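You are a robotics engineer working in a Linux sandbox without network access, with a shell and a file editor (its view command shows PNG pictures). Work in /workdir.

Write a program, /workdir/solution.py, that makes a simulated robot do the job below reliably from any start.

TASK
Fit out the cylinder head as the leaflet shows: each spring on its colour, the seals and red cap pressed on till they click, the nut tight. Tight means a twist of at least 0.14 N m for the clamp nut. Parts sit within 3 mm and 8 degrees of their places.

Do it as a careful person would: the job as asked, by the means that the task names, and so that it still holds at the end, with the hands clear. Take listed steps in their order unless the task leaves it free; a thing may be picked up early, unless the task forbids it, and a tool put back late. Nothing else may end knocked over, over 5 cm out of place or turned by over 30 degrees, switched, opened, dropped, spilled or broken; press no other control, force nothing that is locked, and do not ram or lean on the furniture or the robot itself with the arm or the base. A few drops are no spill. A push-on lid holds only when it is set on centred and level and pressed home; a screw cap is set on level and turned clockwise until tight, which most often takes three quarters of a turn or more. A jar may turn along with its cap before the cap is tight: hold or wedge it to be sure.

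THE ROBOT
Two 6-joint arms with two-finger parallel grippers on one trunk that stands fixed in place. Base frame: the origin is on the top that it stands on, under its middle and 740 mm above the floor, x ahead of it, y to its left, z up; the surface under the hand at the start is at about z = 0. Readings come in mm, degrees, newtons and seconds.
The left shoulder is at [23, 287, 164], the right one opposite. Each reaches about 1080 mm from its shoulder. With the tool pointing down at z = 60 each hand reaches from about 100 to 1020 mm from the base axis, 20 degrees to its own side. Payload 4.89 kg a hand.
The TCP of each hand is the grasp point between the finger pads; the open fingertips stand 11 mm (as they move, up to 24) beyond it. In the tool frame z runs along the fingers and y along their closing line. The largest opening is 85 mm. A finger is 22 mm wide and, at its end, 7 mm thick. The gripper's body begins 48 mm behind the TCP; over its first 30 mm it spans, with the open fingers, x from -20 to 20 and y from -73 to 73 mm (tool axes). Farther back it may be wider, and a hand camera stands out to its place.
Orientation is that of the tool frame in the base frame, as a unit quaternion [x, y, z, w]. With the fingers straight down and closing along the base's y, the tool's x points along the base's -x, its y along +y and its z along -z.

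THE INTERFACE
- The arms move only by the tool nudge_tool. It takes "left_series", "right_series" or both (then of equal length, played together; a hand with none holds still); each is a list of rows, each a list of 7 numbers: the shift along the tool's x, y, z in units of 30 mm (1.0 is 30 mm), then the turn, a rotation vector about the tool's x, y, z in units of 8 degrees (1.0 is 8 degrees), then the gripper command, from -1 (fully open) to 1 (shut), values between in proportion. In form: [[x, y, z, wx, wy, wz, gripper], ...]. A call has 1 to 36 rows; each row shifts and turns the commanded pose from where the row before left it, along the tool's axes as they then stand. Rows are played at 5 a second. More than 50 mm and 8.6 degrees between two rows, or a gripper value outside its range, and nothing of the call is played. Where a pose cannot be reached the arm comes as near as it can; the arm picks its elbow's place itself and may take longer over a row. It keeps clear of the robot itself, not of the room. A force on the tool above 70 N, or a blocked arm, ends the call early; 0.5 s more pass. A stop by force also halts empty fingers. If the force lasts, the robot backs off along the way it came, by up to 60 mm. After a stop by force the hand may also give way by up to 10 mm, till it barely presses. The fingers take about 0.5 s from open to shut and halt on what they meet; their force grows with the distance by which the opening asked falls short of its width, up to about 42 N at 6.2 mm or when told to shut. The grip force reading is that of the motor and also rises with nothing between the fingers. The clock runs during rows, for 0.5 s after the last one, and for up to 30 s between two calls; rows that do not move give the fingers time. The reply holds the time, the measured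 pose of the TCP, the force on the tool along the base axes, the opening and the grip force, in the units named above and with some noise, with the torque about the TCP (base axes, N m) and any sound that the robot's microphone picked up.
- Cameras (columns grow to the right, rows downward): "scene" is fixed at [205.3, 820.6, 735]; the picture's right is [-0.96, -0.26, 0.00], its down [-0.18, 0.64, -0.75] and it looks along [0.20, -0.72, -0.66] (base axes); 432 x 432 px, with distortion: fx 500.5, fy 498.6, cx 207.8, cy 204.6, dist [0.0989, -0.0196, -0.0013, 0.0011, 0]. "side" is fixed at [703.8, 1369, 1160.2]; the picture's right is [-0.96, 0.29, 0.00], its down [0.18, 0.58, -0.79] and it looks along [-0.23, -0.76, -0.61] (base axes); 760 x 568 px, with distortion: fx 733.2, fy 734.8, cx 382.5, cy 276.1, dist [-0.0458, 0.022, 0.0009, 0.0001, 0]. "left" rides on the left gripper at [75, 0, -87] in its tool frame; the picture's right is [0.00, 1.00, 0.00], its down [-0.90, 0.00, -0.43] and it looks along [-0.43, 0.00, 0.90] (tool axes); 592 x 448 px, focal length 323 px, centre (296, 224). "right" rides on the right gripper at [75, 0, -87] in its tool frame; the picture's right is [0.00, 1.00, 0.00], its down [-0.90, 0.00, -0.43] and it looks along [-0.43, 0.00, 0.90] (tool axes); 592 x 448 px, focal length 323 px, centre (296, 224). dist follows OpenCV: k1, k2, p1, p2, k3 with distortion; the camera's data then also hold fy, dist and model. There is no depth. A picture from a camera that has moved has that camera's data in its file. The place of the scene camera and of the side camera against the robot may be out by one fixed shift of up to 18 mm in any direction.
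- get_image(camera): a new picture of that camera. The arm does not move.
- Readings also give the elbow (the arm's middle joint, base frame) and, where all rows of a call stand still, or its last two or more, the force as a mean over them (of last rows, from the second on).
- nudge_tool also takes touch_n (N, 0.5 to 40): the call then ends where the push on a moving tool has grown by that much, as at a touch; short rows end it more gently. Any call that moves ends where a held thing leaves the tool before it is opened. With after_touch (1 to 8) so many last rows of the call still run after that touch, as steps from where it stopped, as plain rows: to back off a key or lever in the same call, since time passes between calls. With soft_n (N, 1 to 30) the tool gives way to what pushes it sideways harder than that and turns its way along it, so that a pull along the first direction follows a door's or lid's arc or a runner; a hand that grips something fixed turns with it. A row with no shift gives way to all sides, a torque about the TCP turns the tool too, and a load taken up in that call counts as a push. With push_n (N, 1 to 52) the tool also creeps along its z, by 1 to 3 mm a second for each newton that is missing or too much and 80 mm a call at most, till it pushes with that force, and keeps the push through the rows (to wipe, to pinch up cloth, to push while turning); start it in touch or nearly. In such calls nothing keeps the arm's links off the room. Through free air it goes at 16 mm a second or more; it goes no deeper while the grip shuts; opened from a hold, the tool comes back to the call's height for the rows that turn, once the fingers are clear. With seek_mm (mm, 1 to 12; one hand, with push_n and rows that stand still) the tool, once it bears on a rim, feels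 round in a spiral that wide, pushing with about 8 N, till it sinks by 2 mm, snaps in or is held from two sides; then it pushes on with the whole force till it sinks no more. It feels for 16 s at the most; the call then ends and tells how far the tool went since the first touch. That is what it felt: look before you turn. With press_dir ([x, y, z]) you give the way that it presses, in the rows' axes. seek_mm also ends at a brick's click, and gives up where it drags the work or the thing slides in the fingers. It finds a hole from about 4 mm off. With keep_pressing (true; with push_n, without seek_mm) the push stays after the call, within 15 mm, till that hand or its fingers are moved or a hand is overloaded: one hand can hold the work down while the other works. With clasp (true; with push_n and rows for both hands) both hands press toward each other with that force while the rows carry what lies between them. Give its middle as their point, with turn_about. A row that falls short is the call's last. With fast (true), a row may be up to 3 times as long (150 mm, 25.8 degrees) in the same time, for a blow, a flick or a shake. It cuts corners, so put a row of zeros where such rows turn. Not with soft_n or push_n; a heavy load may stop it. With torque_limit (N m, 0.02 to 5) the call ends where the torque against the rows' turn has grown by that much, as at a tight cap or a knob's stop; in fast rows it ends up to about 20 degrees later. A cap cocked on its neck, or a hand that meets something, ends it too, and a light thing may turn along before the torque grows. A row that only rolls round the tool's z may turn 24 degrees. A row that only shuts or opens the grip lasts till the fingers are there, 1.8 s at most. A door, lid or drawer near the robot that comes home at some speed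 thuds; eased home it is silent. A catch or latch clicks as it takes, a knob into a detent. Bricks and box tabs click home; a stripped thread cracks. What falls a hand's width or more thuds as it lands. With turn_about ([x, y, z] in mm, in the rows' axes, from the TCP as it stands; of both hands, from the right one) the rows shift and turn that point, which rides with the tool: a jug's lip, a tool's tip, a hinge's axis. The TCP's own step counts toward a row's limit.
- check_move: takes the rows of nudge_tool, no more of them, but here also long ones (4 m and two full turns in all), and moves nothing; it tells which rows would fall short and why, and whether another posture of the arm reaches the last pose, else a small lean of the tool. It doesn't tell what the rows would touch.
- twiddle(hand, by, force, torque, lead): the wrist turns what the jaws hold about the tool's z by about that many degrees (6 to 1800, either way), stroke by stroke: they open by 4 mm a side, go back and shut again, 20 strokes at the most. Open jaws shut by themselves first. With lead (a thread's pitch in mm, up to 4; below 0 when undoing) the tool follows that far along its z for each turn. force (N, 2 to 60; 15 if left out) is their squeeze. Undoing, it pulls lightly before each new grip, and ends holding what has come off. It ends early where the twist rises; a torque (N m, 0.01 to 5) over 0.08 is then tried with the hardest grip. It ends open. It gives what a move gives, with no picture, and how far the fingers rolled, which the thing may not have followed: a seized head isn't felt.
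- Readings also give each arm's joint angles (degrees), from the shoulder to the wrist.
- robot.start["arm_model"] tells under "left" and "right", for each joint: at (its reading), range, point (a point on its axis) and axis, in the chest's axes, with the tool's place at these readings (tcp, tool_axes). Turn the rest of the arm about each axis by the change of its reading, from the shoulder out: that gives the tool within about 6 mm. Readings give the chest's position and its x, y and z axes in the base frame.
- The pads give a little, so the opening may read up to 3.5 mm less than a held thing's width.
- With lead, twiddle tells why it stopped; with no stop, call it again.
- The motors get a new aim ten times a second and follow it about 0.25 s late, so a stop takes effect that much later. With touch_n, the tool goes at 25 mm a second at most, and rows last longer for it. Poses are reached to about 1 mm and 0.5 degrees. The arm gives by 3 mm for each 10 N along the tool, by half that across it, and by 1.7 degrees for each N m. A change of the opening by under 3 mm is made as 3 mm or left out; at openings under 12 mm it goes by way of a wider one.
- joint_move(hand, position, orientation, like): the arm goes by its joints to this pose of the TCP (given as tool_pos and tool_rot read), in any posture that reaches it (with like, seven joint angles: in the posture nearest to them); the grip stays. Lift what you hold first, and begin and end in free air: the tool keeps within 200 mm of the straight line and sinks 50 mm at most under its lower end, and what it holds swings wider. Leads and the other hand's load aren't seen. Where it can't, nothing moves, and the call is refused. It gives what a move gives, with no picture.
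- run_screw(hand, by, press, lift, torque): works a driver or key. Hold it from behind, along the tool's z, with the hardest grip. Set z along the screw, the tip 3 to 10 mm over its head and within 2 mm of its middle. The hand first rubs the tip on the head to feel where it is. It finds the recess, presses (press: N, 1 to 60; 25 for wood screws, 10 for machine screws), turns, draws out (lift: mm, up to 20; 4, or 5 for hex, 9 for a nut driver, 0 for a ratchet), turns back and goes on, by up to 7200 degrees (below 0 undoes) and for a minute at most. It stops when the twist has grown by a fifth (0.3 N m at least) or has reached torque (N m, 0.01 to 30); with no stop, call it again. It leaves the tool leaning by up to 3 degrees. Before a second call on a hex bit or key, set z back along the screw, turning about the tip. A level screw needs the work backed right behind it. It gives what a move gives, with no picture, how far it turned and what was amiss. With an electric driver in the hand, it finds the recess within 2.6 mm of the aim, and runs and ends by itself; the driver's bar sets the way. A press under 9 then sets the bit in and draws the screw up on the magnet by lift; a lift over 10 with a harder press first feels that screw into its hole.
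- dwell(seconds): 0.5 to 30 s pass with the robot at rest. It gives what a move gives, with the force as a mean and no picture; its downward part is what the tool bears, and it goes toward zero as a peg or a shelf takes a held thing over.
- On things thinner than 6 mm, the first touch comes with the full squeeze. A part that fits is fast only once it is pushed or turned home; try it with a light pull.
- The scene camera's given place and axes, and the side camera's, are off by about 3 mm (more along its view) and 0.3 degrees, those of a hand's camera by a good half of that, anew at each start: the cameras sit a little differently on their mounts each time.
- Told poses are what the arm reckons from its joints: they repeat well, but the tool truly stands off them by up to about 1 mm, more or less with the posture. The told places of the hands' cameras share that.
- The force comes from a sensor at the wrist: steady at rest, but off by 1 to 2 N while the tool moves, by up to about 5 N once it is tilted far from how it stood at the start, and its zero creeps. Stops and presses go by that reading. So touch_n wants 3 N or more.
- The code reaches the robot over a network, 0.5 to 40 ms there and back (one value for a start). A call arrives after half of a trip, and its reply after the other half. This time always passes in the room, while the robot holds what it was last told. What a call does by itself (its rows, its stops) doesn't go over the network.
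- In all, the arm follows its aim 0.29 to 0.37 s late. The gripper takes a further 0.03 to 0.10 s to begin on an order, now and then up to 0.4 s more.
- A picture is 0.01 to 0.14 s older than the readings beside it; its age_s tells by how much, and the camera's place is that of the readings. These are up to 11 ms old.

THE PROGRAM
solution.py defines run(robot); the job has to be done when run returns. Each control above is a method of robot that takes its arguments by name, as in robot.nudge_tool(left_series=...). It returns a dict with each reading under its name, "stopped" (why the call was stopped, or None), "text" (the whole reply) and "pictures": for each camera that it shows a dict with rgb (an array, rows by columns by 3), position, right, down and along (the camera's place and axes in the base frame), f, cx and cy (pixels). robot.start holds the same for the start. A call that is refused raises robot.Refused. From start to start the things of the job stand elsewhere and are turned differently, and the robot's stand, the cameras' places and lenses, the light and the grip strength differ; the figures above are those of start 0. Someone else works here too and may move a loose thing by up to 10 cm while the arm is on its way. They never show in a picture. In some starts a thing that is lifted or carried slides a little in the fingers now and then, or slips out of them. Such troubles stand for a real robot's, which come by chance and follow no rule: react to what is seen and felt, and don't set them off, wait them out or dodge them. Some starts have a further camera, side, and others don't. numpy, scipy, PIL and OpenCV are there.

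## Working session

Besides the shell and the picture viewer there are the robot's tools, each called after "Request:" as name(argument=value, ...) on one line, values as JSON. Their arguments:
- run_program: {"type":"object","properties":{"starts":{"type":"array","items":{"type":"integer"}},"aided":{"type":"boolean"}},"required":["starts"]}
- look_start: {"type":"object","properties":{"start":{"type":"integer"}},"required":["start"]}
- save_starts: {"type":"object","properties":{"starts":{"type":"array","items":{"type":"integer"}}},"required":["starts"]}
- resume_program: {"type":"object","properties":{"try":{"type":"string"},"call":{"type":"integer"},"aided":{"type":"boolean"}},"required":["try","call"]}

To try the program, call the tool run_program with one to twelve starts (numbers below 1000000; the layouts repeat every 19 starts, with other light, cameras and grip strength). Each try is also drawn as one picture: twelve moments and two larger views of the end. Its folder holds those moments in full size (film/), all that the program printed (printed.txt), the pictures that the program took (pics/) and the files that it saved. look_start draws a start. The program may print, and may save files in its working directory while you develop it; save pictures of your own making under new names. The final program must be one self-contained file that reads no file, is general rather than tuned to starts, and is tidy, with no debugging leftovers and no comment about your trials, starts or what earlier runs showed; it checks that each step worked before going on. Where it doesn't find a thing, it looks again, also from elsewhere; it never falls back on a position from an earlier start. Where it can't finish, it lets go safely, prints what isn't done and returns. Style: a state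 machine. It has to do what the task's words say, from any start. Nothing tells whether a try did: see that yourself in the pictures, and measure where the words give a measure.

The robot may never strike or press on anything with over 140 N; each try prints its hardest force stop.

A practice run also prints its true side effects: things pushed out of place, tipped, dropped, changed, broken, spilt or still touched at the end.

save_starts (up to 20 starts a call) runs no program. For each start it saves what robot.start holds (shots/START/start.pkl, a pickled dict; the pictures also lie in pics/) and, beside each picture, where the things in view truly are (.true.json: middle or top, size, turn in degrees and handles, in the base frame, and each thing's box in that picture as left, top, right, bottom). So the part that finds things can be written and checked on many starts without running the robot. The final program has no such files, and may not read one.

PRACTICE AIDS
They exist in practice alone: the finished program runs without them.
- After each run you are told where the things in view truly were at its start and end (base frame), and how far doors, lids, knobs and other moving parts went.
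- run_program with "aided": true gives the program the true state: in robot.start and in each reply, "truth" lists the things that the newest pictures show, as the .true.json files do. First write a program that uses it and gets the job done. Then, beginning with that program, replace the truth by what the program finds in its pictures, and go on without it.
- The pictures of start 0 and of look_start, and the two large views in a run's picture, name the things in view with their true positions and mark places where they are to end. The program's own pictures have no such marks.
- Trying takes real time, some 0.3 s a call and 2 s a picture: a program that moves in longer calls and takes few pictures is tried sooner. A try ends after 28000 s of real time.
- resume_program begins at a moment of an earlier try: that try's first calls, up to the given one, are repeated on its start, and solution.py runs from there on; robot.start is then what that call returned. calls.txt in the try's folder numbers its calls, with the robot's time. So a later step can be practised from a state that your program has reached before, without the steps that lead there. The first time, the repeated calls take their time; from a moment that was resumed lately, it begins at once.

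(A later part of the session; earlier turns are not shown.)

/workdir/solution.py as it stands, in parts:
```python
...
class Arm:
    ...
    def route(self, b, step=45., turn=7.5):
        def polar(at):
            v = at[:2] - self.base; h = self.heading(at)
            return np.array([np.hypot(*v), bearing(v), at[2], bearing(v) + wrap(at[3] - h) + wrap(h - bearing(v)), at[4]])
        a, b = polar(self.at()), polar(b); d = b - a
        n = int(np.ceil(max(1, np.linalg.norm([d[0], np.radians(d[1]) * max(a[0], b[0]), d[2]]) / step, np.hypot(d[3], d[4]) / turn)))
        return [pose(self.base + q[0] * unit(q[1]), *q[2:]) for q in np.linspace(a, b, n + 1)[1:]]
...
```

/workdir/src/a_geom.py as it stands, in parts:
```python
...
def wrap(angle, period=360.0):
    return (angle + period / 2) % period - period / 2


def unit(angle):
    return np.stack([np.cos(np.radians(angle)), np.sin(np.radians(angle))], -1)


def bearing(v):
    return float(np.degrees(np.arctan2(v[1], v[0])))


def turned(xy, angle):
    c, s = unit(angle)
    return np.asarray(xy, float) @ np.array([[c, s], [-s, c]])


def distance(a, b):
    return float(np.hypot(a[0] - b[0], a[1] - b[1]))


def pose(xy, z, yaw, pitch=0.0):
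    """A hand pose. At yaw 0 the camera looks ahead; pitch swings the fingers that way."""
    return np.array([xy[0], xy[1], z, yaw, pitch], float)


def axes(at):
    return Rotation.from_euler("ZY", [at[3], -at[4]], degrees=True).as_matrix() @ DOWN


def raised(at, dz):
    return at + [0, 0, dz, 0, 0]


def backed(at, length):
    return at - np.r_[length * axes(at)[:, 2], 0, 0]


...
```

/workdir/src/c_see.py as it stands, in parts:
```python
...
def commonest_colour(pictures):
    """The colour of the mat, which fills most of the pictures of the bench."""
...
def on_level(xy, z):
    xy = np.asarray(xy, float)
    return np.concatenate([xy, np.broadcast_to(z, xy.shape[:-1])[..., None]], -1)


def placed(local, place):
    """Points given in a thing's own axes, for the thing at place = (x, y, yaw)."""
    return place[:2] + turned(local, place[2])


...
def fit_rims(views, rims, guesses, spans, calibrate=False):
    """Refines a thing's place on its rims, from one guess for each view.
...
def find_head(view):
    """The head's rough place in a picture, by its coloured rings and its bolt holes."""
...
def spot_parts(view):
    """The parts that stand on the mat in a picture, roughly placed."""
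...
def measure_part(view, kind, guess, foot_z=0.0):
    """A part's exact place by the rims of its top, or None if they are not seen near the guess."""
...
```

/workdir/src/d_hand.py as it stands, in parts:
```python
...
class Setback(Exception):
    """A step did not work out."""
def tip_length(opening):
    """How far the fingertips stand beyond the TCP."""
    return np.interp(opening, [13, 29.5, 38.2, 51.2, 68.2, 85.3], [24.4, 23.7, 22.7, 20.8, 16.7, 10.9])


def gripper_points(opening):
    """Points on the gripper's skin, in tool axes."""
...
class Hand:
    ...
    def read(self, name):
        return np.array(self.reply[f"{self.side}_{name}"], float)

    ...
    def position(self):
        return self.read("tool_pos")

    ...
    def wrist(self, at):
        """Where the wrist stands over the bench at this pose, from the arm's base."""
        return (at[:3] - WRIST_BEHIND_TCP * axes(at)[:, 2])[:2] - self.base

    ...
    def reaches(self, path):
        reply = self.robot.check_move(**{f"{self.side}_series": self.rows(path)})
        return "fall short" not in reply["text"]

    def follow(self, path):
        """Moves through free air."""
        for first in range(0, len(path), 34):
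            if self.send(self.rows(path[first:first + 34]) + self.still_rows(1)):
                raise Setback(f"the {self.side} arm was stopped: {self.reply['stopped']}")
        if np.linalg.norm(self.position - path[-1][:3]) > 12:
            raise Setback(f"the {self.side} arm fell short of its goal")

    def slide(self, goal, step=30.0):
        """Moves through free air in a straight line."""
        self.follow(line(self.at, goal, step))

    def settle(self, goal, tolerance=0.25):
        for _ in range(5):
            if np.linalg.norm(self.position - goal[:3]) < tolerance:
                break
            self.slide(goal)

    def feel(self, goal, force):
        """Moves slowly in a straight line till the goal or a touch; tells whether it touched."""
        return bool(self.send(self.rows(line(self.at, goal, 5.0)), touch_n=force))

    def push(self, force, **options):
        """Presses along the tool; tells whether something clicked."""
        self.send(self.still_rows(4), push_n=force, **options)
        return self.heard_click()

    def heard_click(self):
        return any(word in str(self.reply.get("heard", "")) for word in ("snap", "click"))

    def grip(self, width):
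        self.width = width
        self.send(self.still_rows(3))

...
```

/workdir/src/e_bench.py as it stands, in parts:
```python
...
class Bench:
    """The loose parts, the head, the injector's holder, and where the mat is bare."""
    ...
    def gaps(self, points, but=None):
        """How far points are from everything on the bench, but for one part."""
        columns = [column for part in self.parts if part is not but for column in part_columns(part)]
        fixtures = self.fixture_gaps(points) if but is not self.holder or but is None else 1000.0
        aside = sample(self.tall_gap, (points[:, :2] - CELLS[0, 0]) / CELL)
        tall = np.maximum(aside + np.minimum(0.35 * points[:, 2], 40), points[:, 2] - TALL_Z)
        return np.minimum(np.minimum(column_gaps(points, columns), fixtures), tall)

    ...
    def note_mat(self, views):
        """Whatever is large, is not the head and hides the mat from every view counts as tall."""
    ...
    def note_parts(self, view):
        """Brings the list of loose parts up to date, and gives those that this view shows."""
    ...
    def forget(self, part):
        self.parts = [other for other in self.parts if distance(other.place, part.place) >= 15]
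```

View /workdir/dev/v.png

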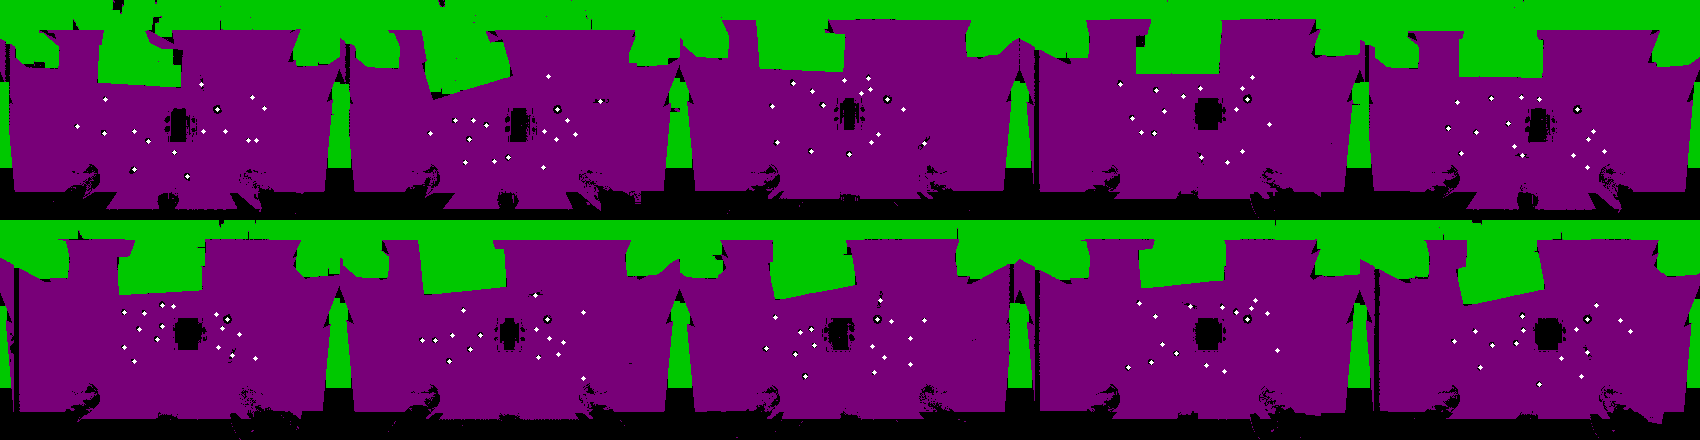

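```bash
cd /workdir && cat > src/f_plan.py <<'EOF'

# ---------------------------------------------------------------- planning

SAFE_Z = 340.0
LOOK_BACK = 150.0
WRIST_ROOM = 236.0

# A part in the fingers: its foot in tool axes, and its yaw counted from the hand's.
Held = namedtuple("Held", "kind foot yaw")
Grasp = namedtuple("Grasp", "at opening")


def grasp_pose(kind, xy, yaw, pitch, lead=0.0):
    """The pose in which the fingertips' lowest corner is at the part's grip height."""
    tip = pose(xy + lead * unit(yaw), kind.tip_z + FINGER_HALF_WIDTH * abs(unit(pitch)[1]), yaw, pitch)
    return backed(tip, tip_length(kind.width))


def grasp_ways(part):
    """Poses and openings that take hold of a part, each with a cost for its awkwardness."""
    kind, xy, facing = part.kind, part.place[:2], part.place[2]
    turns = {CLAMP.name: [0, 180], NUT.name: range(0, 360, 60)}.get(kind.name, range(0, 360, 15))
    for turn in turns:
        for room in (14, 7):
            yield Grasp(grasp_pose(kind, xy, facing + turn, 0), kind.width + room), 0.0
    if kind is INJECTOR:
        return
    for pitch, turn in itertools.product((-15, -25, -35, -45, -55), range(0, 360, 15)):
        askew = abs(wrap(turn, 180)) if kind is CLAMP else 0
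        if askew <= 30:
            for lead, cost in ((-5, 0), (2, 6)):
                at = grasp_pose(kind, xy, facing + turn, pitch, lead)
                yield Grasp(at, kind.width + 14 + 0.6 * askew), 8 + cost - 0.1 * pitch + 0.2 * askew


def path_gap(bench, path, opening, held=None, but=None):
    """The least room that the gripper, and what it holds, has along a path."""
    skin = gripper_points(opening)
    if held:
        foot = [(drum.x + drum.radius * x, drum.radius * y, 0) for drum in held.kind.drums[:2]
                for x, y in unit(np.arange(0, 360, 45))]
        skin = np.vstack([skin, held.foot + foot])
    return bench.gaps(np.vstack([at[:3] + skin @ axes(at).T for at in path]), but).min()


def plan_grasp(bench, hand, part):
    """The roomiest way to take the part that the arm can reach, upright if it can be."""
    ranked = []
    for grasp, cost in grasp_ways(part):
        twist = abs(wrap(grasp.at[3] - hand.heading(grasp.at)))
        if twist < 165 and np.hypot(*hand.wrist(grasp.at)) > WRIST_ROOM:
            way_in = [backed(grasp.at, length) for length in (0, 15, 35, 70, 110, LOOK_BACK)]
            gap = path_gap(bench, way_in, grasp.opening, but=part)
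            play = min(grasp.opening - part.kind.width, 14)
            ranked.append((cost + 0.02 * twist - 0.3 * play - min(gap, 15) - 3 * min(gap - 2, 0), grasp))
    ranked.sort(key=lambda entry: entry[0])
    for _, grasp in ranked[:60]:
        ready = backed(grasp.at, LOOK_BACK)
        way_there = hand.route(at_height(hand.at, SAFE_Z), at_height(ready, SAFE_Z), 150, 30)
        if hand.reaches(way_there + [ready, backed(grasp.at, 40), grasp.at]):
            return grasp
    return None


def plan_route(bench, hand, goal, held):
    """The lowest way to a pose that keeps well clear of all things."""
    start = hand.at
    for level in (0, 215, 275, SAFE_Z):
        stops = [start, goal]
        if level:
            stops[1:1] = [at_height(at, max(at[2], level)) for at in stops]
        path = [at for leg in zip(stops, stops[1:]) for at in hand.route(*leg, step=30 if held else 42)]
        opening = max(hand.width, hand.read("opening"))
        if path_gap(bench, path, opening, held) > min(15, path_gap(bench, [start, goal], opening, held) - 1):
            break
    return path


def carrying_pose(held, xy, z, yaw, pitch=0.0):
    """The hand's pose that brings the held part's foot to this point."""
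    at = pose(xy, z, yaw, pitch)
    return at - np.r_[axes(at) @ held.foot, 0, 0]


def free_spots(bench, hand):
    """Places on the mat, nearest first, where an upright hand has room round a part."""
    spots = CELLS[::4, ::4][bench.bare[::4, ::4]]
    reach = np.linalg.norm(spots - hand.base, axis=1)
    spots = spots[(reach > 290) & (reach < 620) & (spots[:, 0] > 150) & (hand.sign * spots[:, 1] > 0)]
    room = np.minimum(bench.gaps(on_level(spots, 0.0)), 85)
    return spots[np.argsort(np.linalg.norm(spots - hand.position[:2], axis=1) - 8 * room)]
EOF
sed -i 's/^def backed(at, length):/def at_height(at, z):\n    return np.r_[at[:2], z, at[3:]]\n\n\ndef backed(at, length):/' src/a_geom.py
cat > src/g_job.py <<'EOF'

# ---------------------------------------------------------------- the job

SWEEP = [(430, 400, 0), (270, 400, -20), (270, 130, -20), (430, 130, 0)]
CALIBRATION = [(0, -40, SAFE_Z, 0), (30, 30, SAFE_Z, 130), (-30, 30, SAFE_Z, -130),
               (0, -25, 195, -130), (0, 25, 195, 130), (0, 0, 195, 0)]
NUT_TORQUE, NUT_PITCH = 0.23, 1.5
TRIES_PER_STEP = 8


class Job:
    """The state machine: each state is a method that returns the next one."""

    def __init__(self, robot):
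        self.robot = robot
        self.hands = [Hand(robot, "left"), Hand(robot, "right")]
        self.hand = self.hands[0]
        self.bench = Bench([hand.base for hand in self.hands])
        self.steps = list(STEPS)
        self.part = self.grasp = self.held = self.aim = None
        self.setbacks = 0

    def run(self):
        state = self.survey
        while state:
            try:
                dbg("state", state.__name__, self.steps[0].kind.name if self.steps else "")
                state = state()
            except (Setback, self.robot.Refused) as setback:
                print(f"Setback: {setback}")
                self.setbacks += 1
                state = self.recover if self.setbacks < TRIES_PER_STEP else self.finish
                if self.setbacks > TRIES_PER_STEP + 1:
                    state = None

    # ---- helpers

    def travel(self, goal):
        self.hand.follow(plan_route(self.bench, self.hand, goal, self.held))

    def park(self):
        self.hand.width = OPEN
        self.hand.slide(at_height(self.hand.at, SAFE_Z), 42)
        self.hand.follow(self.hand.route(self.hand.at, pose((430, 520 * self.hand.sign), SAFE_Z, 0)))

    def use(self, hand):
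        if hand is not self.hand:
            self.park()
            self.hand = hand

    def hand_for(self, xy):
        return min(self.hands, key=lambda hand: distance(hand.base, xy))

    def look_from(self, at):
        self.travel(at)
        return self.hand.look()

    def held_place(self):
        foot = self.hand.position + self.hand.frame @ self.held.foot
        return np.r_[foot[:2], self.hand.at[3] + self.held.yaw], foot[2]

    def working_yaw(self):
        """The hand's yaw at the head: square to it, so that the fingers pass between the valves."""
        head = self.bench.head
        heading = self.hand.heading(pose(head, 0, 0))
        return heading + wrap(head[2] - heading, 180)

    def measure_head(self, view):
        place, share = fit_rims([view], HEAD_RIMS, [self.bench.head], (3, 1.5, 1))
        dbg("head", place, share)
        if share < 0.2:
            raise Setback("the head is not where it was")
        self.bench.head = place

    # ---- states

    def survey(self):
        for hand in self.hands:
            hand.slide(at_height(hand.at, SAFE_Z))
        for self.hand in self.hands:
            self.park()
        views = []
        for hand in self.hands[::-1]:
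            self.use(hand)
            for x, y, pitch in SWEEP:
                hand.follow(hand.route(hand.at, pose((x, y * hand.sign), SAFE_Z, 0, pitch)))
                views.append(hand.look())
            hand.camera.mat = commonest_colour([view.rgb for view in views[-len(SWEEP):]])
        self.bench.head = max((find_head(view) for view in views), key=lambda find: find[0])[1]
        for hand in self.hands:
            self.use(hand)
            views += self.calibrate()
        holders = [part for view in views for part in spot_parts(view) if part.kind is INJECTOR]
        self.bench.holder = max(holders, key=lambda part: part.quality, default=None)
        self.bench.note_mat(views)
        for view in views:
            self.bench.note_parts(view)
        dbg("parts", len(self.bench.parts))
        return self.choose

    def calibrate(self):
        hand, views, guesses = self.hand, [], []
        for x, y, z, twist in CALIBRATION:
            at = pose(self.bench.head[:2] + (x, y), z, 0)
            at[3] = hand.heading(at) + twist
            hand.follow(hand.route(hand.at, at))
            views.append(hand.look())
            score, guess = find_head(views[-1])
            if score < 0.4:
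                raise Setback("the head is not seen")
            guesses.append(fit_rims(views[-1:], HEAD_RIMS, [guess], (3, 2.5))[0])
        self.bench.head, share = fit_rims(views, HEAD_RIMS, guesses, (3, 1.5, 1), calibrate=True)
        dbg("calibrated", hand.side, self.bench.head, share, hand.camera.mount)
        if share < 0.5:
            raise Setback("the views of the head do not agree")
        return views

    def choose(self):
        if not self.steps:
            return self.finish
        kind = self.steps[0].kind
        parts = [part for part in self.bench.parts + [self.bench.holder] if part and part.kind is kind]
        if not parts:
            return self.search
        self.part = max(parts, key=lambda part: part.quality)
        self.use(self.hand_for(self.part.place))
        return self.inspect

    def search(self):
        kind = self.steps[0].kind
        stations = [pose((x, y), SAFE_Z, 0, pitch) for x, pitch in ((270, -20), (400, -8), (560, 0))
                    for y in (-560, -340, -110, 110, 340, 560)]
        while stations:
            at = stations.pop(np.argmin([distance(at, self.hand.position) for at in stations]))
            self.use(self.hand_for(at))
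            self.bench.note_parts(self.look_from(at))
            if any(part.kind is kind for part in self.bench.parts):
                return self.choose
        self.setbacks += 3
        raise Setback(f"no {kind.name} is to be seen")

    def inspect(self):
        hand, kind = self.hand, self.part.kind
        looked_from = None
        for _ in range(4):
            self.grasp = plan_grasp(self.bench, hand, self.part)
            dbg("plan", self.part.place, self.grasp)
            if self.grasp is None:
                raise Setback(f"the {kind.name} is out of reach")
            ready = backed(self.grasp.at, 75 if kind is INJECTOR else LOOK_BACK)
            if looked_from is not None and distance(ready, looked_from) < 8:
                return self.pick
            hand.width = OPEN
            view = self.look_from(ready)
            looked_from = ready
            shown = [part for part in self.bench.note_parts(view)
                     if part.kind is kind and distance(part.place, self.part.place) < 15]
            place = measure_part(view, kind, (shown + [self.part])[0].place)
            if place is None:
                self.bench.forget(self.part)
                raise Setback(f"the {kind.name} is not where it was")
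            if kind not in (CLAMP, NUT):
                place[2] = self.part.place[2]
            self.part = Part(kind, place, 1.0)
            if kind is INJECTOR:
                self.bench.holder = self.part
            else:
                self.bench.put(self.part)
        raise Setback(f"the {kind.name} does not stay put")

    def pick(self):
        hand, kind, at = self.hand, self.part.kind, self.grasp.at
        hand.width = self.grasp.opening
        self.travel(backed(at, 75 if kind is INJECTOR else LOOK_BACK))
        hand.slide(backed(at, 45))
        hand.settle(backed(at, 45), 0.5)
        if hand.feel(at, 6):
            raise Setback(f"the fingers met something on the way to the {kind.name}")
        hand.settle(at, 0.3)
        hand.grip(0)
        dbg("gripped", hand.position - at[:3], hand.read("opening"), hand.read("grip_force"), hand.read("wrist_force"))
        self.bench.forget(self.part)
        if not -3.5 < hand.read("opening") - kind.width < 3.5:
            raise Setback(f"the fingers did not close on the {kind.name}")
        foot = (on_level(self.part.place[:2], 0.0) - hand.position) @ hand.frame * [1, 0, 1]
        facing = wrap(self.part.place[2] - at[3])
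        self.held = Held(kind, foot, 180 * round(facing / 180) if kind is CLAMP else 0)
        self.check_hold(hand.look())
        hand.slide(raised(at, 20), 10)
        hand.slide(backed(raised(at, 20), 120))
        return self.put_down if at[4] else self.carry

    def check_hold(self, view):
        place, foot_z = self.held_place()
        rims = [rim._replace(z=rim.z + foot_z) for rim in self.held.kind.rims]
        seen, share = fit_rims([view], rims, [place], (2, 1, 0.7))
        dbg("in hand", turned(seen[:2] - place[:2], -self.hand.at[3]), wrap(seen[2] - place[2]), share, self.hand.read("opening"))

    def put_down(self):
        hand, held = self.hand, self.held
        yaw, pitch = hand.at[3:]
        for spot in free_spots(self.bench, hand)[:25]:
            turn = hand.heading(pose(spot, 0, 0)) - hand.heading(pose(hand.position, 0, 0))
            at = carrying_pose(held, spot, 0, bearing(spot - hand.base) if pitch < -5 else yaw + turn, pitch)
            way_in = [backed(raised(at, 20), 120), raised(at, 20), at]
            if path_gap(self.bench, way_in, held.kind.width + 14) > 10 and hand.reaches(way_in):
                break
        else:
            raise Setback("there is no room to put a part down")
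        self.travel(way_in[0])
        hand.slide(way_in[1])
        hand.feel(raised(at, -3), 4)
        place, foot_z = self.held_place()
        dbg("put down", place, foot_z)
        hand.grip(held.kind.width + 14)
        self.held = None
        self.part = Part(held.kind, place, 1.0)
        hand.slide(backed(at, LOOK_BACK))
        self.bench.put(self.part)
        return self.choose

    def carry(self):
        step, hand = self.steps[0], self.hand
        on_injector = step.kind in (CLAMP, CAP)
        yaw = self.bench.head[2] - self.held.yaw if step.kind is CLAMP else self.working_yaw()
        over = self.bench.head[:2] + 45 * unit(yaw) if on_injector else placed(step.spot, self.bench.head)
        view = self.look_from(carrying_pose(self.held, over, 190 if on_injector else 165, yaw))
        self.measure_head(view)
        self.check_hold(view)
        head = self.bench.head
        self.aim = np.r_[placed(step.spot, head), head[2] - self.held.yaw if step.kind is CLAMP else yaw]
        if on_injector:
            top = measure_part(view, INJECTOR, head, INJECTOR_SEAT_Z)
            dbg("injector top", None if top is None else top - head)
            if top is not None:
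                self.aim[:2] += (top - head)[:2] * (0.5 if step.kind is CLAMP else 1)
        return self.insert

    def insert(self):
        step, hand = self.steps[0], self.hand

        def at_foot(z):
            return carrying_pose(self.held, self.aim, z, self.aim[2])

        hand.slide(at_foot(self.held_place()[1]))
        hand.slide(at_foot(step.entry_z + 10))
        hand.settle(at_foot(step.entry_z + 10))
        dbg("over", self.held_place()[0] - self.aim, hand.at[4])
        hand.feel(at_foot(step.seat_z - 3), 6)
        dbg("felt", self.held_place()[0] - self.aim, self.held_place()[1] - step.seat_z, hand.read("wrist_force"), hand.reply.get("heard"))
        if self.held_place()[1] > {NUT.name: 132, CAP.name: 150}.get(step.kind.name, step.seat_z + 3):
            hand.push(10, seek_mm=3)
            dbg("sought", self.held_place()[0] - self.aim, self.held_place()[1] - step.seat_z, hand.read("wrist_force"), hand.reply.get("heard"), hand.reply["text"][-250:])
        return {SEAL.name: self.press, CAP.name: self.press, NUT.name: self.tighten}.get(step.kind.name, self.release)

    def press(self):
        step, hand = self.steps[0], self.hand
        clicked = hand.heard_click() or hand.push(26)
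        dbg("pressed", clicked, self.held_place()[1] - step.seat_z, hand.read("wrist_force"), hand.read("opening"))
        if not clicked:
            hand.grip(step.kind.width + 8)
            self.held = None
            top = step.seat_z + step.kind.drums[-1].high
            at = pose(self.aim, top + tip_length(10) + 7, self.aim[2])
            hand.slide(at)
            hand.grip(10 if step.kind is SEAL else 0)
            hand.settle(at)
            hand.feel(raised(at, -10), 6)
            dbg("top", hand.position[2] - tip_length(10) - top, hand.read("opening"))
            clicked = hand.push(50)
            dbg("top pressed", clicked, hand.position[2] - tip_length(10) - top, hand.read("wrist_force"))
            hand.slide(at)
        return self.release

    def tighten(self):
        hand = self.hand
        self.held = None
        for _ in range(8):
            hand.reply = self.robot.twiddle(hand=hand.side, by=720, force=20, torque=NUT_TORQUE, lead=NUT_PITCH)
            dbg("twiddled", hand.at, hand.reply["stopped"], hand.reply.get("fingers rolled"), hand.reply.get("heard"), hand.read("opening"))
            hand.width = float(hand.read("opening"))
            if hand.reply["stopped"]:
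                return self.release
            hand.slide(pose(self.aim, hand.position[2], hand.at[3]))
        raise Setback("the nut does not come tight")

    def release(self):
        step, hand = self.steps[0], self.hand
        hand.grip(step.kind.width + 10)
        self.held = None
        hand.slide(at_height(hand.at, hand.position[2] + 30), 15)
        hand.slide(at_height(hand.at, 215))
        return self.verify

    def verify(self):
        step, hand = self.steps[0], self.hand
        hand.width = OPEN
        yaw = self.working_yaw()
        view = self.look_from(pose(placed(step.spot, self.bench.head), 235, yaw))
        self.measure_head(view)
        self.bench.note_parts(view)
        goal = np.r_[placed(step.spot, self.bench.head), self.bench.head[2]]
        place = measure_part(view, step.kind, goal, step.seat_z)
        dbg("verified", None if place is None else place - goal)
        self.steps.pop(0)
        self.setbacks = 0
        return self.choose

    def recover(self):
        hand = self.hand
        if self.held and hand.read("opening") > self.held.kind.width - 4:
            hand.slide(at_height(hand.at, self.held.foot[2] + 175))
            return self.put_down
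        self.held = None
        hand.grip(max(hand.width, 30))
        hand.slide(backed(hand.at, max(0, 200 - hand.position[2])))
        hand.width = OPEN
        at = at_height(hand.at, SAFE_Z)
        self.bench.note_parts(self.look_from(at))
        return self.choose

    def finish(self):
        self.park()
        for step in self.steps:
            print(f"Not done: {step.kind.name}")
        return None


def run(robot):
    Job(robot).run()
EOF
cat > dev/devtail.py <<'EOF'


import pickle, traceback
np.set_printoptions(precision=2, suppress=True, linewidth=250)
LOG = []
_out = open("dbg.txt", "w")
def dbg(*a):
    print(len(CALLS), *[round(float(x), 2) if isinstance(x, (float, np.floating)) else x for x in a], file=_out, flush=True)
CALLS = []
class Rec:
    def __init__(s, robot): s.r, s.start, s.Refused = robot, robot.start, robot.Refused
    def __getattr__(s, n):
        def f(**k):
            r = getattr(s.r, n)(**k); CALLS.append(n)
            if r.get("stopped") and "touch" not in r["stopped"]: dbg("   stopped:", n, r["stopped"][:200])
            if r.get("heard"): dbg("   heard:", r["heard"])
            if n == "get_image": s.truth = r.get("truth")
            return r
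        return f
_look = Hand.look
def look(self):
    v = _look(self)
    LOG.append(dict(n=len(CALLS), side=self.side, told=v.told, tcp=v.tcp, R=self.frame, w=float(self.read("opening")), fingers=v.fingers, cam=self.camera.__dict__, truth=self.robot.truth))
    return v
Hand.look = look
_print = print
def print(*a, **k):
    _print(*a, **k)
    if "file" not in k: dbg("PRINT", *a)
def run(robot):
    try:
        Job(Rec(robot)).run()
    finally:
        pickle.dump(LOG, open("log.pkl", "wb"))
EOF
cat > dev/build.py <<'EOF'
import sys,glob,re
s=''.join(open(f).read() for f in sorted(glob.glob('/workdir/src/*.py')))
if len(sys.argv)>1 and sys.argv[1]=='final':
    s=''.join(l for l in s.splitlines(True) if not l.strip().startswith('dbg('))
else:
    s+=open('/workdir/dev/devtail.py').read()
    if len(sys.argv)>1: s+=open(sys.argv[1]).read()
compile(s,'s','exec'); open('/workdir/solution.py','w').write(s)
EOF
python dev/build.py
```

```text
(no output)
```

Request:
run_program(starts=[0], aided=true)

```text
start 0: the program ran to its end; ended at 482 s after 345 calls; force stops 0; side effects: none; picture: runs/015_start0/film.png
truly, at the start (base frame, mm): inlet spring middle [229.0, -37.0, 22.0], turned -68.0 degrees; valve retainer middle [476.0, 170.0, 6.0], turned -164.0 degrees; inlet spring middle [445.0, 452.0, 22.0], turned -93.0 degrees; valve retainer middle [199.0, 127.0, 6.0], turned 91.0 degrees; exhaust spring middle [244.0, 260.0, 22.0], turned 145.0 degrees; valve retainer middle [223.0, 75.0, 6.0], turned 156.0 degrees; exhaust spring middle [277.0, 405.0, 22.0], turned -110.0 degrees; valve retainer middle [366.0, 279.0, 6.0], turned 25.0 degrees; pencil injector middle [450.0, -190.0, 76.0], turned -90.0 degrees; injector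 clamp middle [305.0, -195.0, 5.0], turned -149.0 degrees; stem seal middle [488.0, -276.0, 8.0], turned -37.0 degrees; stem seal middle [157.0, -75.0, 8.0], turned 38.0 degrees; stem seal middle [226.0, -400.0, 8.0], turned 121.0 degrees; stem seal middle [404.0, -392.0, 8.0], turned -156.0 degrees; clamp nut middle [543.0, -127.0, 7.0], turned 173.0 degrees; injector cap middle [467.0, -120.0, 9.0], turned 103.0 degrees
truly, at the end (base frame, mm): inlet spring middle [229.0, -37.0, 22.0], turned -68.0 degrees; valve retainer middle [476.0, 170.0, 6.0], turned -164.0 degrees; inlet spring middle [445.0, 452.0, 22.0], turned -93.0 degrees; valve retainer middle [199.0, 127.0, 6.0], turned 91.0 degrees; exhaust spring middle [244.0, 260.0, 22.0], turned 145.0 degrees; valve retainer middle [223.0, 75.0, 6.0], turned 156.0 degrees; exhaust spring middle [277.0, 405.0, 22.0], turned -110.0 degrees; valve retainer middle [366.0, 279.0, 6.0], turned 25.0 degrees; pencil injector middle [450.0, -190.0, 76.0], turned -90.0 degrees; injector clamp middle [305.0, -195.0, 5.0], turned -149.0 degrees; stem seal middle [339.0, 35.0, 77.0], turned -25.0 degrees; stem seal middle [403.0, 35.0, 77.0], turned 179.0 degrees; stem seal middle [403.0, 35.0, 91.0], turned -145.0 degrees; clamp nut middle [543.0, -127.0, 7.0], turned 173.0 degrees; injector cap middle [467.0, -120.0, 9.0], turned 103.0 degrees; leaflet middle [658.0, 257.0, 133.0], turned -96.0 degrees
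Setback: the right arm fell short of its goal
Setback: the right arm fell short of its goal
Setback: the right arm fell short of its goal
Setback: no seal is to be seen
Setback: no seal is to be seen
Not done: seal
Not done: seal
Not done: seal
Not done: blue spring
Not done: blue spring
Not done: yellow spring
Not done: yellow spring
Not done: retainer
Not done: retainer
Not done: retainer
Not done: retainer
Not done: injector
Not done: clamp
Not done: nut
Not done: cap
```

```bash
cd /workdir && ls && ls runs | tail -5 && ls runs/015_start0 && cat runs/015_start0/dbg.txt | head -150 && cat runs/015_start0/printed.txt | head -30
```

```text
dev
pics
runs
shots
solution.py
src
start0
014_start6
014_start7
014_start8
014_start9
015_start0
calls.txt
dbg.txt
film
film.png
log.pkl
pics
printed.txt
solution.py
0 state survey seal
38 calibrated left [370.23  -0.02  -0.02] 0.94 [  -0.99  -30.99 -105.95    0.06    0.02   -0.17]
54 calibrated right [369.65   0.11  -0.16] 0.93 [  -1.1   -28.41 -110.96    0.02    0.15   -0.13]
54 parts 15
54 state choose seal
54 state inspect seal
57 plan [ 226.45 -400.13  174.63] Grasp(at=array([ 231.36, -401.95,   29.11,  339.63,  -25.  ]), opening=31.0)
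62 plan [ 226.28 -399.71  174.63] Grasp(at=array([ 231.19, -401.54,   29.11,  339.63,  -25.  ]), opening=31.0)
62 state pick seal
76 gripped [-0.09  0.24  0.19] 16.4 42.0 [ 0.  -0.7 -0.6]
77 in hand [0.71 0.43] 0.0 0.58 16.4
79 state put_down seal
83    stopped: nudge_tool stopped in row 5 (right hand): the force on the tool changed by as much as was asked; the commanded pose now lies on the row's line, as far along as the tool got
83 put down [ 350.01 -470.53   -9.63] -0.35
85 state choose seal
85 state inspect seal
86 plan [ 350.01 -470.53   -9.63] Grasp(at=array([ 350.01, -470.53,   26.73,  320.37,    0.  ]), opening=31)
89 plan [ 350.29 -469.56   -9.63] Grasp(at=array([ 350.29, -469.56,   26.73,  320.37,    0.  ]), opening=31)
89 state pick seal
103 gripped [-0.59 -0.74 -0.93] 16.9 41.8 [-0.2  0.2 -0.3]
104 in hand [0.31 0.08] 0.0 0.81 16.9
106 state carry seal
108 head [369.51   0.26  -0.15] 0.84
108 in hand [0.42 0.02] 0.0 0.83 16.9
108 state insert seal
110 over [0.09 0.02 0.39] 0.11
111    stopped: nudge_tool stopped in row 11 (right hand): the force on the tool changed by as much as was asked; the commanded pose now lies on the row's line, as far along as the tool got
111 felt [-0.01 -0.08 -0.07] 1.6 [ 0.2 -0.1  0.9] None
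111 state press seal
112 pressed False 1.3 [-5.8 -5.1 26.8] 16.9
119 top -2.2 14.3
120    heard: snap
120 top pressed True -6.4 [-9.4 -9.3 44.1]
121 PRINT Setback: the right arm fell short of its goal
121 state recover seal
125 state choose seal
125 state inspect seal
126 plan [ 404.82 -391.72 -159.91] Grasp(at=array([ 404.82, -391.72,   26.73,  -24.91,    0.  ]), opening=31)
129 plan [ 403.74 -391.7  -159.91] Grasp(at=array([ 403.74, -391.7 ,   26.73,  -24.91,    0.  ]), opening=31)
129 state pick seal
140 gripped [-0.04 -0.1  -0.33] 17.2 41.3 [-0.3 -0.2 -0.1]
141 in hand [0.23 0.14] 0.0 0.89 17.2
143 state carry seal
145 head [369.57   0.08  -0.16] 0.84
145 in hand [0.12 0.08] 0.0 0.92 17.2
145 state insert seal
152 over [-0.84  0.05 -0.2 ] 0.23
153    stopped: nudge_tool stopped in row 9 (right hand): the force on the tool changed by as much as was asked; the commanded pose now lies on the row's line, as far along as the tool got
153 felt [0.25 0.16 0.38] 15.0 [ 0.  -0.4  0.4] None
154    stopped: nudge_tool stopped in row 4 (right hand): it sank and bears again, or is held from two sides; the commanded pose is now the measured one
154 sought [ 0.02  0.17 -0.19] 14.8 [0.7 0.2 0.7] None ouch: [-0.5, -0.2, -0.2]
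chest position: [-0.0, -0.1, 164.2]
chest axes: [[1.0, 0.0, 0.0], [0.0, 1.0, 0.0], [0.0, 0.0, 1.0]]
stopped in row 4 (right hand): it sank and bears again, or is held from two sides; the commanded pose is now the measured one
154 state press seal
155 pressed False 14.8 [-5.3 -5.  26.6] 17.2
161 top -2.4 16.4
162 top pressed False -7.9 [-7.2 -6.8 37.5]
163 PRINT Setback: the right arm fell short of its goal
163 state recover seal
167 state choose seal
167 state inspect seal
168 plan [ 488.54 -275.07 -152.82] Grasp(at=array([ 488.54, -275.07,   26.73,  -17.82,    0.  ]), opening=31)
171 plan [ 487.27 -275.18 -152.82] Grasp(at=array([ 487.27, -275.18,   26.73,  -17.82,    0.  ]), opening=31)
171 state pick seal
185 gripped [0.53 0.18 0.17] 17.2 41.9 [ 0.1  0.  -0.2]
186 in hand [ 0.58 -0.02] 0.0 0.92 17.2
188 state carry seal
190 head [369.58   0.08  -0.16] 0.84
190 in hand [0.57 0.03] 0.0 0.83 17.2
190 state insert seal
197 over [ 0.16 -0.53 -0.18] 0.23
198    stopped: nudge_tool stopped in row 7 (right hand): the force on the tool changed by as much as was asked; the commanded pose now lies on the row's line, as far along as the tool got
198 felt [-0.33  0.09  0.39] 29.0 [-0.3  0.3  0.7] None
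199    stopped: nudge_tool stopped in row 4 (right hand): it sank and bears again, or is held from two sides; the commanded pose is now the measured one
199 sought [-0.45 -0.81  0.39] 28.6 [0.4 0.1 0.4] None  touch: [0.0, -1.6, 0.0]
chest position: [-0.0, -0.1, 164.2]
chest axes: [[1.0, 0.0, 0.0], [0.0, 1.0, 0.0], [0.0, 0.0, 1.0]]
stopped in row 4 (right hand): it sank and bears again, or is held from two sides; the commanded pose is now the measured one
199 state press seal
200 pressed False 28.4 [-4.2 -4.5 26.3] 17.2
209    stopped: nudge_tool stopped in row 2 (right hand): the force on the tool changed by as much as was asked; the commanded pose now lies on the row's line, as far along as the tool got
209 top 5.5 16.4
210 top pressed False -3.5 [-15.8 -13.5  33.7]
211 state release seal
214 state verify seal
216 head [370.42   0.14  -0.4 ] 0.92
216 verified [-0.36 -2.82  0.  ]
216 state choose seal
216 state inspect seal
217 plan [157.16 -74.88  73.42] Grasp(at=array([157.16, -74.88,  26.73, 418.42,   0.  ]), opening=31)
220 plan [156.68 -74.42  73.42] Grasp(at=array([156.68, -74.42,  26.73, 418.42,   0.  ]), opening=31)
220 state pick seal
229 gripped [0.82 0.32 0.47] 17.2 41.8 [-0.1  0.1 -0.3]
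230 in hand [0.3  0.12] 0.0 1.0 17.2
232 state carry seal
234 head [370.41  -0.21  -0.38] 0.7
234 in hand [0.29 0.12] 0.0 0.78 17.2
234 state insert seal
241 over [-0.11  0.29 -0.06] -0.34
242    stopped: nudge_tool stopped in row 6 (right hand): the force on the tool changed by as much as was asked; the commanded pose now lies on the row's line, as far along as the tool got
242 felt [-0.21 -0.41 -0.06] 25.51 [-0.3  0.3 -0.4] None
243    stopped: nudge_tool stopped in row 4 (right hand): it sank and bears again, or is held from two sides; the commanded pose is now the measured one
243 sought [0.01 0.11 0.28] 1.2 [0.  0.2 0.6] None touch: [-0.4, -0.3, 0.1]
chest position: [-0.0, -0.1, 164.2]
chest axes: [[1.0, 0.0, 0.0], [0.0, 1.0, 0.0], [0.0, 0.0, 1.0]]
stopped in row 4 (right hand): it sank and bears again, or is held from two sides; the commanded pose is now the measured one
243 state press seal
244 pressed False 0.9 [-5.3 -5.5 27.5] 17.2
251 top -1.4 14.8
252    heard: snap
252 top pressed True -6.3 [-9.9 -9.2 42.8]
253 PRINT Setback: the right arm fell short of its goal
253 state recover seal
257 state choose seal
257 state search seal
301 PRINT Setback: no seal is to be seen
301 state recover seal
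305 state choose seal
305 state search seal
343 PRINT Setback: no seal is to be seen
343 state finish seal
345 PRINT Not done: seal
345 PRINT Not done: seal
345 PRINT Not done: seal
345 PRINT Not done: blue spring
345 PRINT Not done: blue spring
345 PRINT Not done: yellow spring
345 PRINT Not done: yellow spring
345 PRINT Not done: retainer
345 PRINT Not done: retainer
345 PRINT Not done: retainer
345 PRINT Not done: retainer
345 PRINT Not done: injector
345 PRINT Not done: clamp
345 PRINT Not done: nut
345 PRINT Not done: cap
Setback: the right arm fell short of its goal
Setback: the right arm fell short of its goal
Setback: the right arm fell short of its goal
Setback: no seal is to be seen
Setback: no seal is to be seen
Not done: seal
Not done: seal
Not done: seal
Not done: blue spring
Not done: blue spring
Not done: yellow spring
Not done: yellow spring
Not done: retainer
Not done: retainer
Not done: retainer
Not done: retainer
Not done: injector
Not done: clamp
Not done: nut
Not done: cap
```

```bash
cd /workdir && wc -l src/*.py dev/devtail.py dev/build.py && cat src/a_geom.py src/b_model.py
```

```text
   62 src/a_geom.py
   46 src/b_model.py
  296 src/c_see.py
  136 src/d_hand.py
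   93 src/e_bench.py
   91 src/f_plan.py
  330 src/g_job.py
   34 dev/devtail.py
    8 dev/build.py
 1096 total
import itertools
from collections import namedtuple
from functools import cached_property

import cv2
import numpy as np
from scipy.ndimage import gaussian_filter1d
from scipy.optimize import least_squares
from scipy.spatial.transform import Rotation

# ---------------------------------------------------------------- geometry

DOWN = np.diag([-1.0, 1.0, -1.0])
UP = np.array([0.0, 0.0, 1.0])


def wrap(angle, period=360.0):
    return (angle + period / 2) % period - period / 2


def unit(angle):
    return np.stack([np.cos(np.radians(angle)), np.sin(np.radians(angle))], -1)


def bearing(v):
    return float(np.degrees(np.arctan2(v[1], v[0])))


def turned(xy, angle):
    c, s = unit(angle)
    return np.asarray(xy, float) @ np.array([[c, s], [-s, c]])


def distance(a, b):
    return float(np.hypot(a[0] - b[0], a[1] - b[1]))


def pose(xy, z, yaw, pitch=0.0):
    """A hand pose. At yaw 0 the camera looks ahead; pitch swings the fingers that way."""
    return np.array([xy[0], xy[1], z, yaw, pitch], float)


def axes(at):
    return Rotation.from_euler("ZY", [at[3], -at[4]], degrees=True).as_matrix() @ DOWN


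def raised(at, dz):
    return at + [0, 0, dz, 0, 0]


def at_height(at, z):
    return np.r_[at[:2], z, at[3:]]


def backed(at, length):
    return at - np.r_[length * axes(at)[:, 2], 0, 0]


def line(a, b, step, turn=7.5):
    b = np.r_[b[:3], a[3] + wrap(b[3] - a[3]), b[4]]
    n = int(np.ceil(max(1, np.linalg.norm((b - a)[:3]) / step, np.hypot(*(b - a)[3:]) / turn)))
    return list(np.linspace(a, b, n + 1)[1:])

# ---------------------------------------------------------------- the parts

# A circular edge of a flat top face; side is 1 where the face lies inside it, -1 for a hole.
Rim = namedtuple("Rim", "x y z radius side")
# A round piece of a part, standing at x along the part from height low to height high.
Drum = namedtuple("Drum", "x radius low high")
Kind = namedtuple("Kind", "name colour drums rims width tip_z")

SPRING_DRUMS = [Drum(0, 15.6, 0, 44)]
SPRING_RIMS = [Rim(0, 0, 44, 15.7, 1), Rim(0, 0, 44, 11.5, -1)]
SEAL = Kind("seal", "green", [Drum(0, 8.3, 0, 11), Drum(0, 7, 11, 15)],
            [Rim(0, 0, 15, 4.6, -1)], 17, 2.5)
BLUE_SPRING = Kind("blue spring", "blue", SPRING_DRUMS, SPRING_RIMS, 31, 22)
YELLOW_SPRING = Kind("yellow spring", "yellow", SPRING_DRUMS, SPRING_RIMS, 31, 22)
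RETAINER = Kind("retainer", "grey", [Drum(0, 15.8, 6, 11), Drum(0, 11, 0, 6)],
                [Rim(0, 0, 11, 16.1, 1), Rim(0, 0, 11, 5.9, -1)], 31.5, 2.5)
INJECTOR = Kind("injector", "pale blue", [Drum(0, 24, 0, 20), Drum(0, 16, 20, 48)],
                [Rim(0, 0, 148, 5.5, 1)], 14, 112)
CLAMP = Kind("clamp", "grey", [Drum(31, 13, 0, 10), Drum(-31, 11.3, 0, 10)]
             + [Drum(x, 8.5, 0, 10) for x in range(-18, 19, 6)],
             [Rim(31, 0, 10, 8.25, -1), Rim(-31, 0, 10, 6.25, -1)], 17.5, 2.5)
NUT = Kind("nut", "grey", [Drum(0, 10.5, 0, 3), Drum(0, 9.2, 3, 13)],
           [Rim(0, 0, 13, 5.1, -1)], 17, 3.5)
CAP = Kind("cap", "red", [Drum(0, 9, 0, 17)], [Rim(0, 0, 17, 8.7, 1)], 18, 4)
KINDS = [SEAL, BLUE_SPRING, YELLOW_SPRING, RETAINER, INJECTOR, CLAMP, NUT, CAP]

# The cylinder head, in its own axes: the stud lies behind the injector bore, the blue rings left.
DECK_Z = 60.5
BLUE_VALVES = [(32, 35), (-32, 35)]
YELLOW_VALVES = [(32, -35), (-32, -35)]
VALVES = BLUE_VALVES + YELLOW_VALVES
BOLT_HOLES = [Rim(x, y, 68.7, 7.1, -1) for x in (-68, 68) for y in (-68, 68)]
HEAD_RIMS = BOLT_HOLES + [Rim(x, y, DECK_Z, 20.7, 1) for x, y in VALVES]
HEAD_HALF_SIZE, HEAD_TOP = np.array([83, 89]), 70
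STUD = (-62, 0)

# Where a part's foot ends up in the head, and the height at which it first meets its guide.
Step = namedtuple("Step", "kind spot seat_z entry_z")
STEPS = ([Step(SEAL, valve, 69, 106) for valve in VALVES]
         + [Step(BLUE_SPRING, valve, 60, 106) for valve in BLUE_VALVES]
         + [Step(YELLOW_SPRING, valve, 60, 106) for valve in YELLOW_VALVES]
         + [Step(RETAINER, valve, 98, 106) for valve in VALVES]
         + [Step(INJECTOR, (0, 0), 6, 77), Step(CLAMP, (-31, 0), 110, 154),
            Step(NUT, STUD, 120, 136), Step(CAP, (0, 0), 142, 154)])
INJECTOR_SEAT_Z = 6
```

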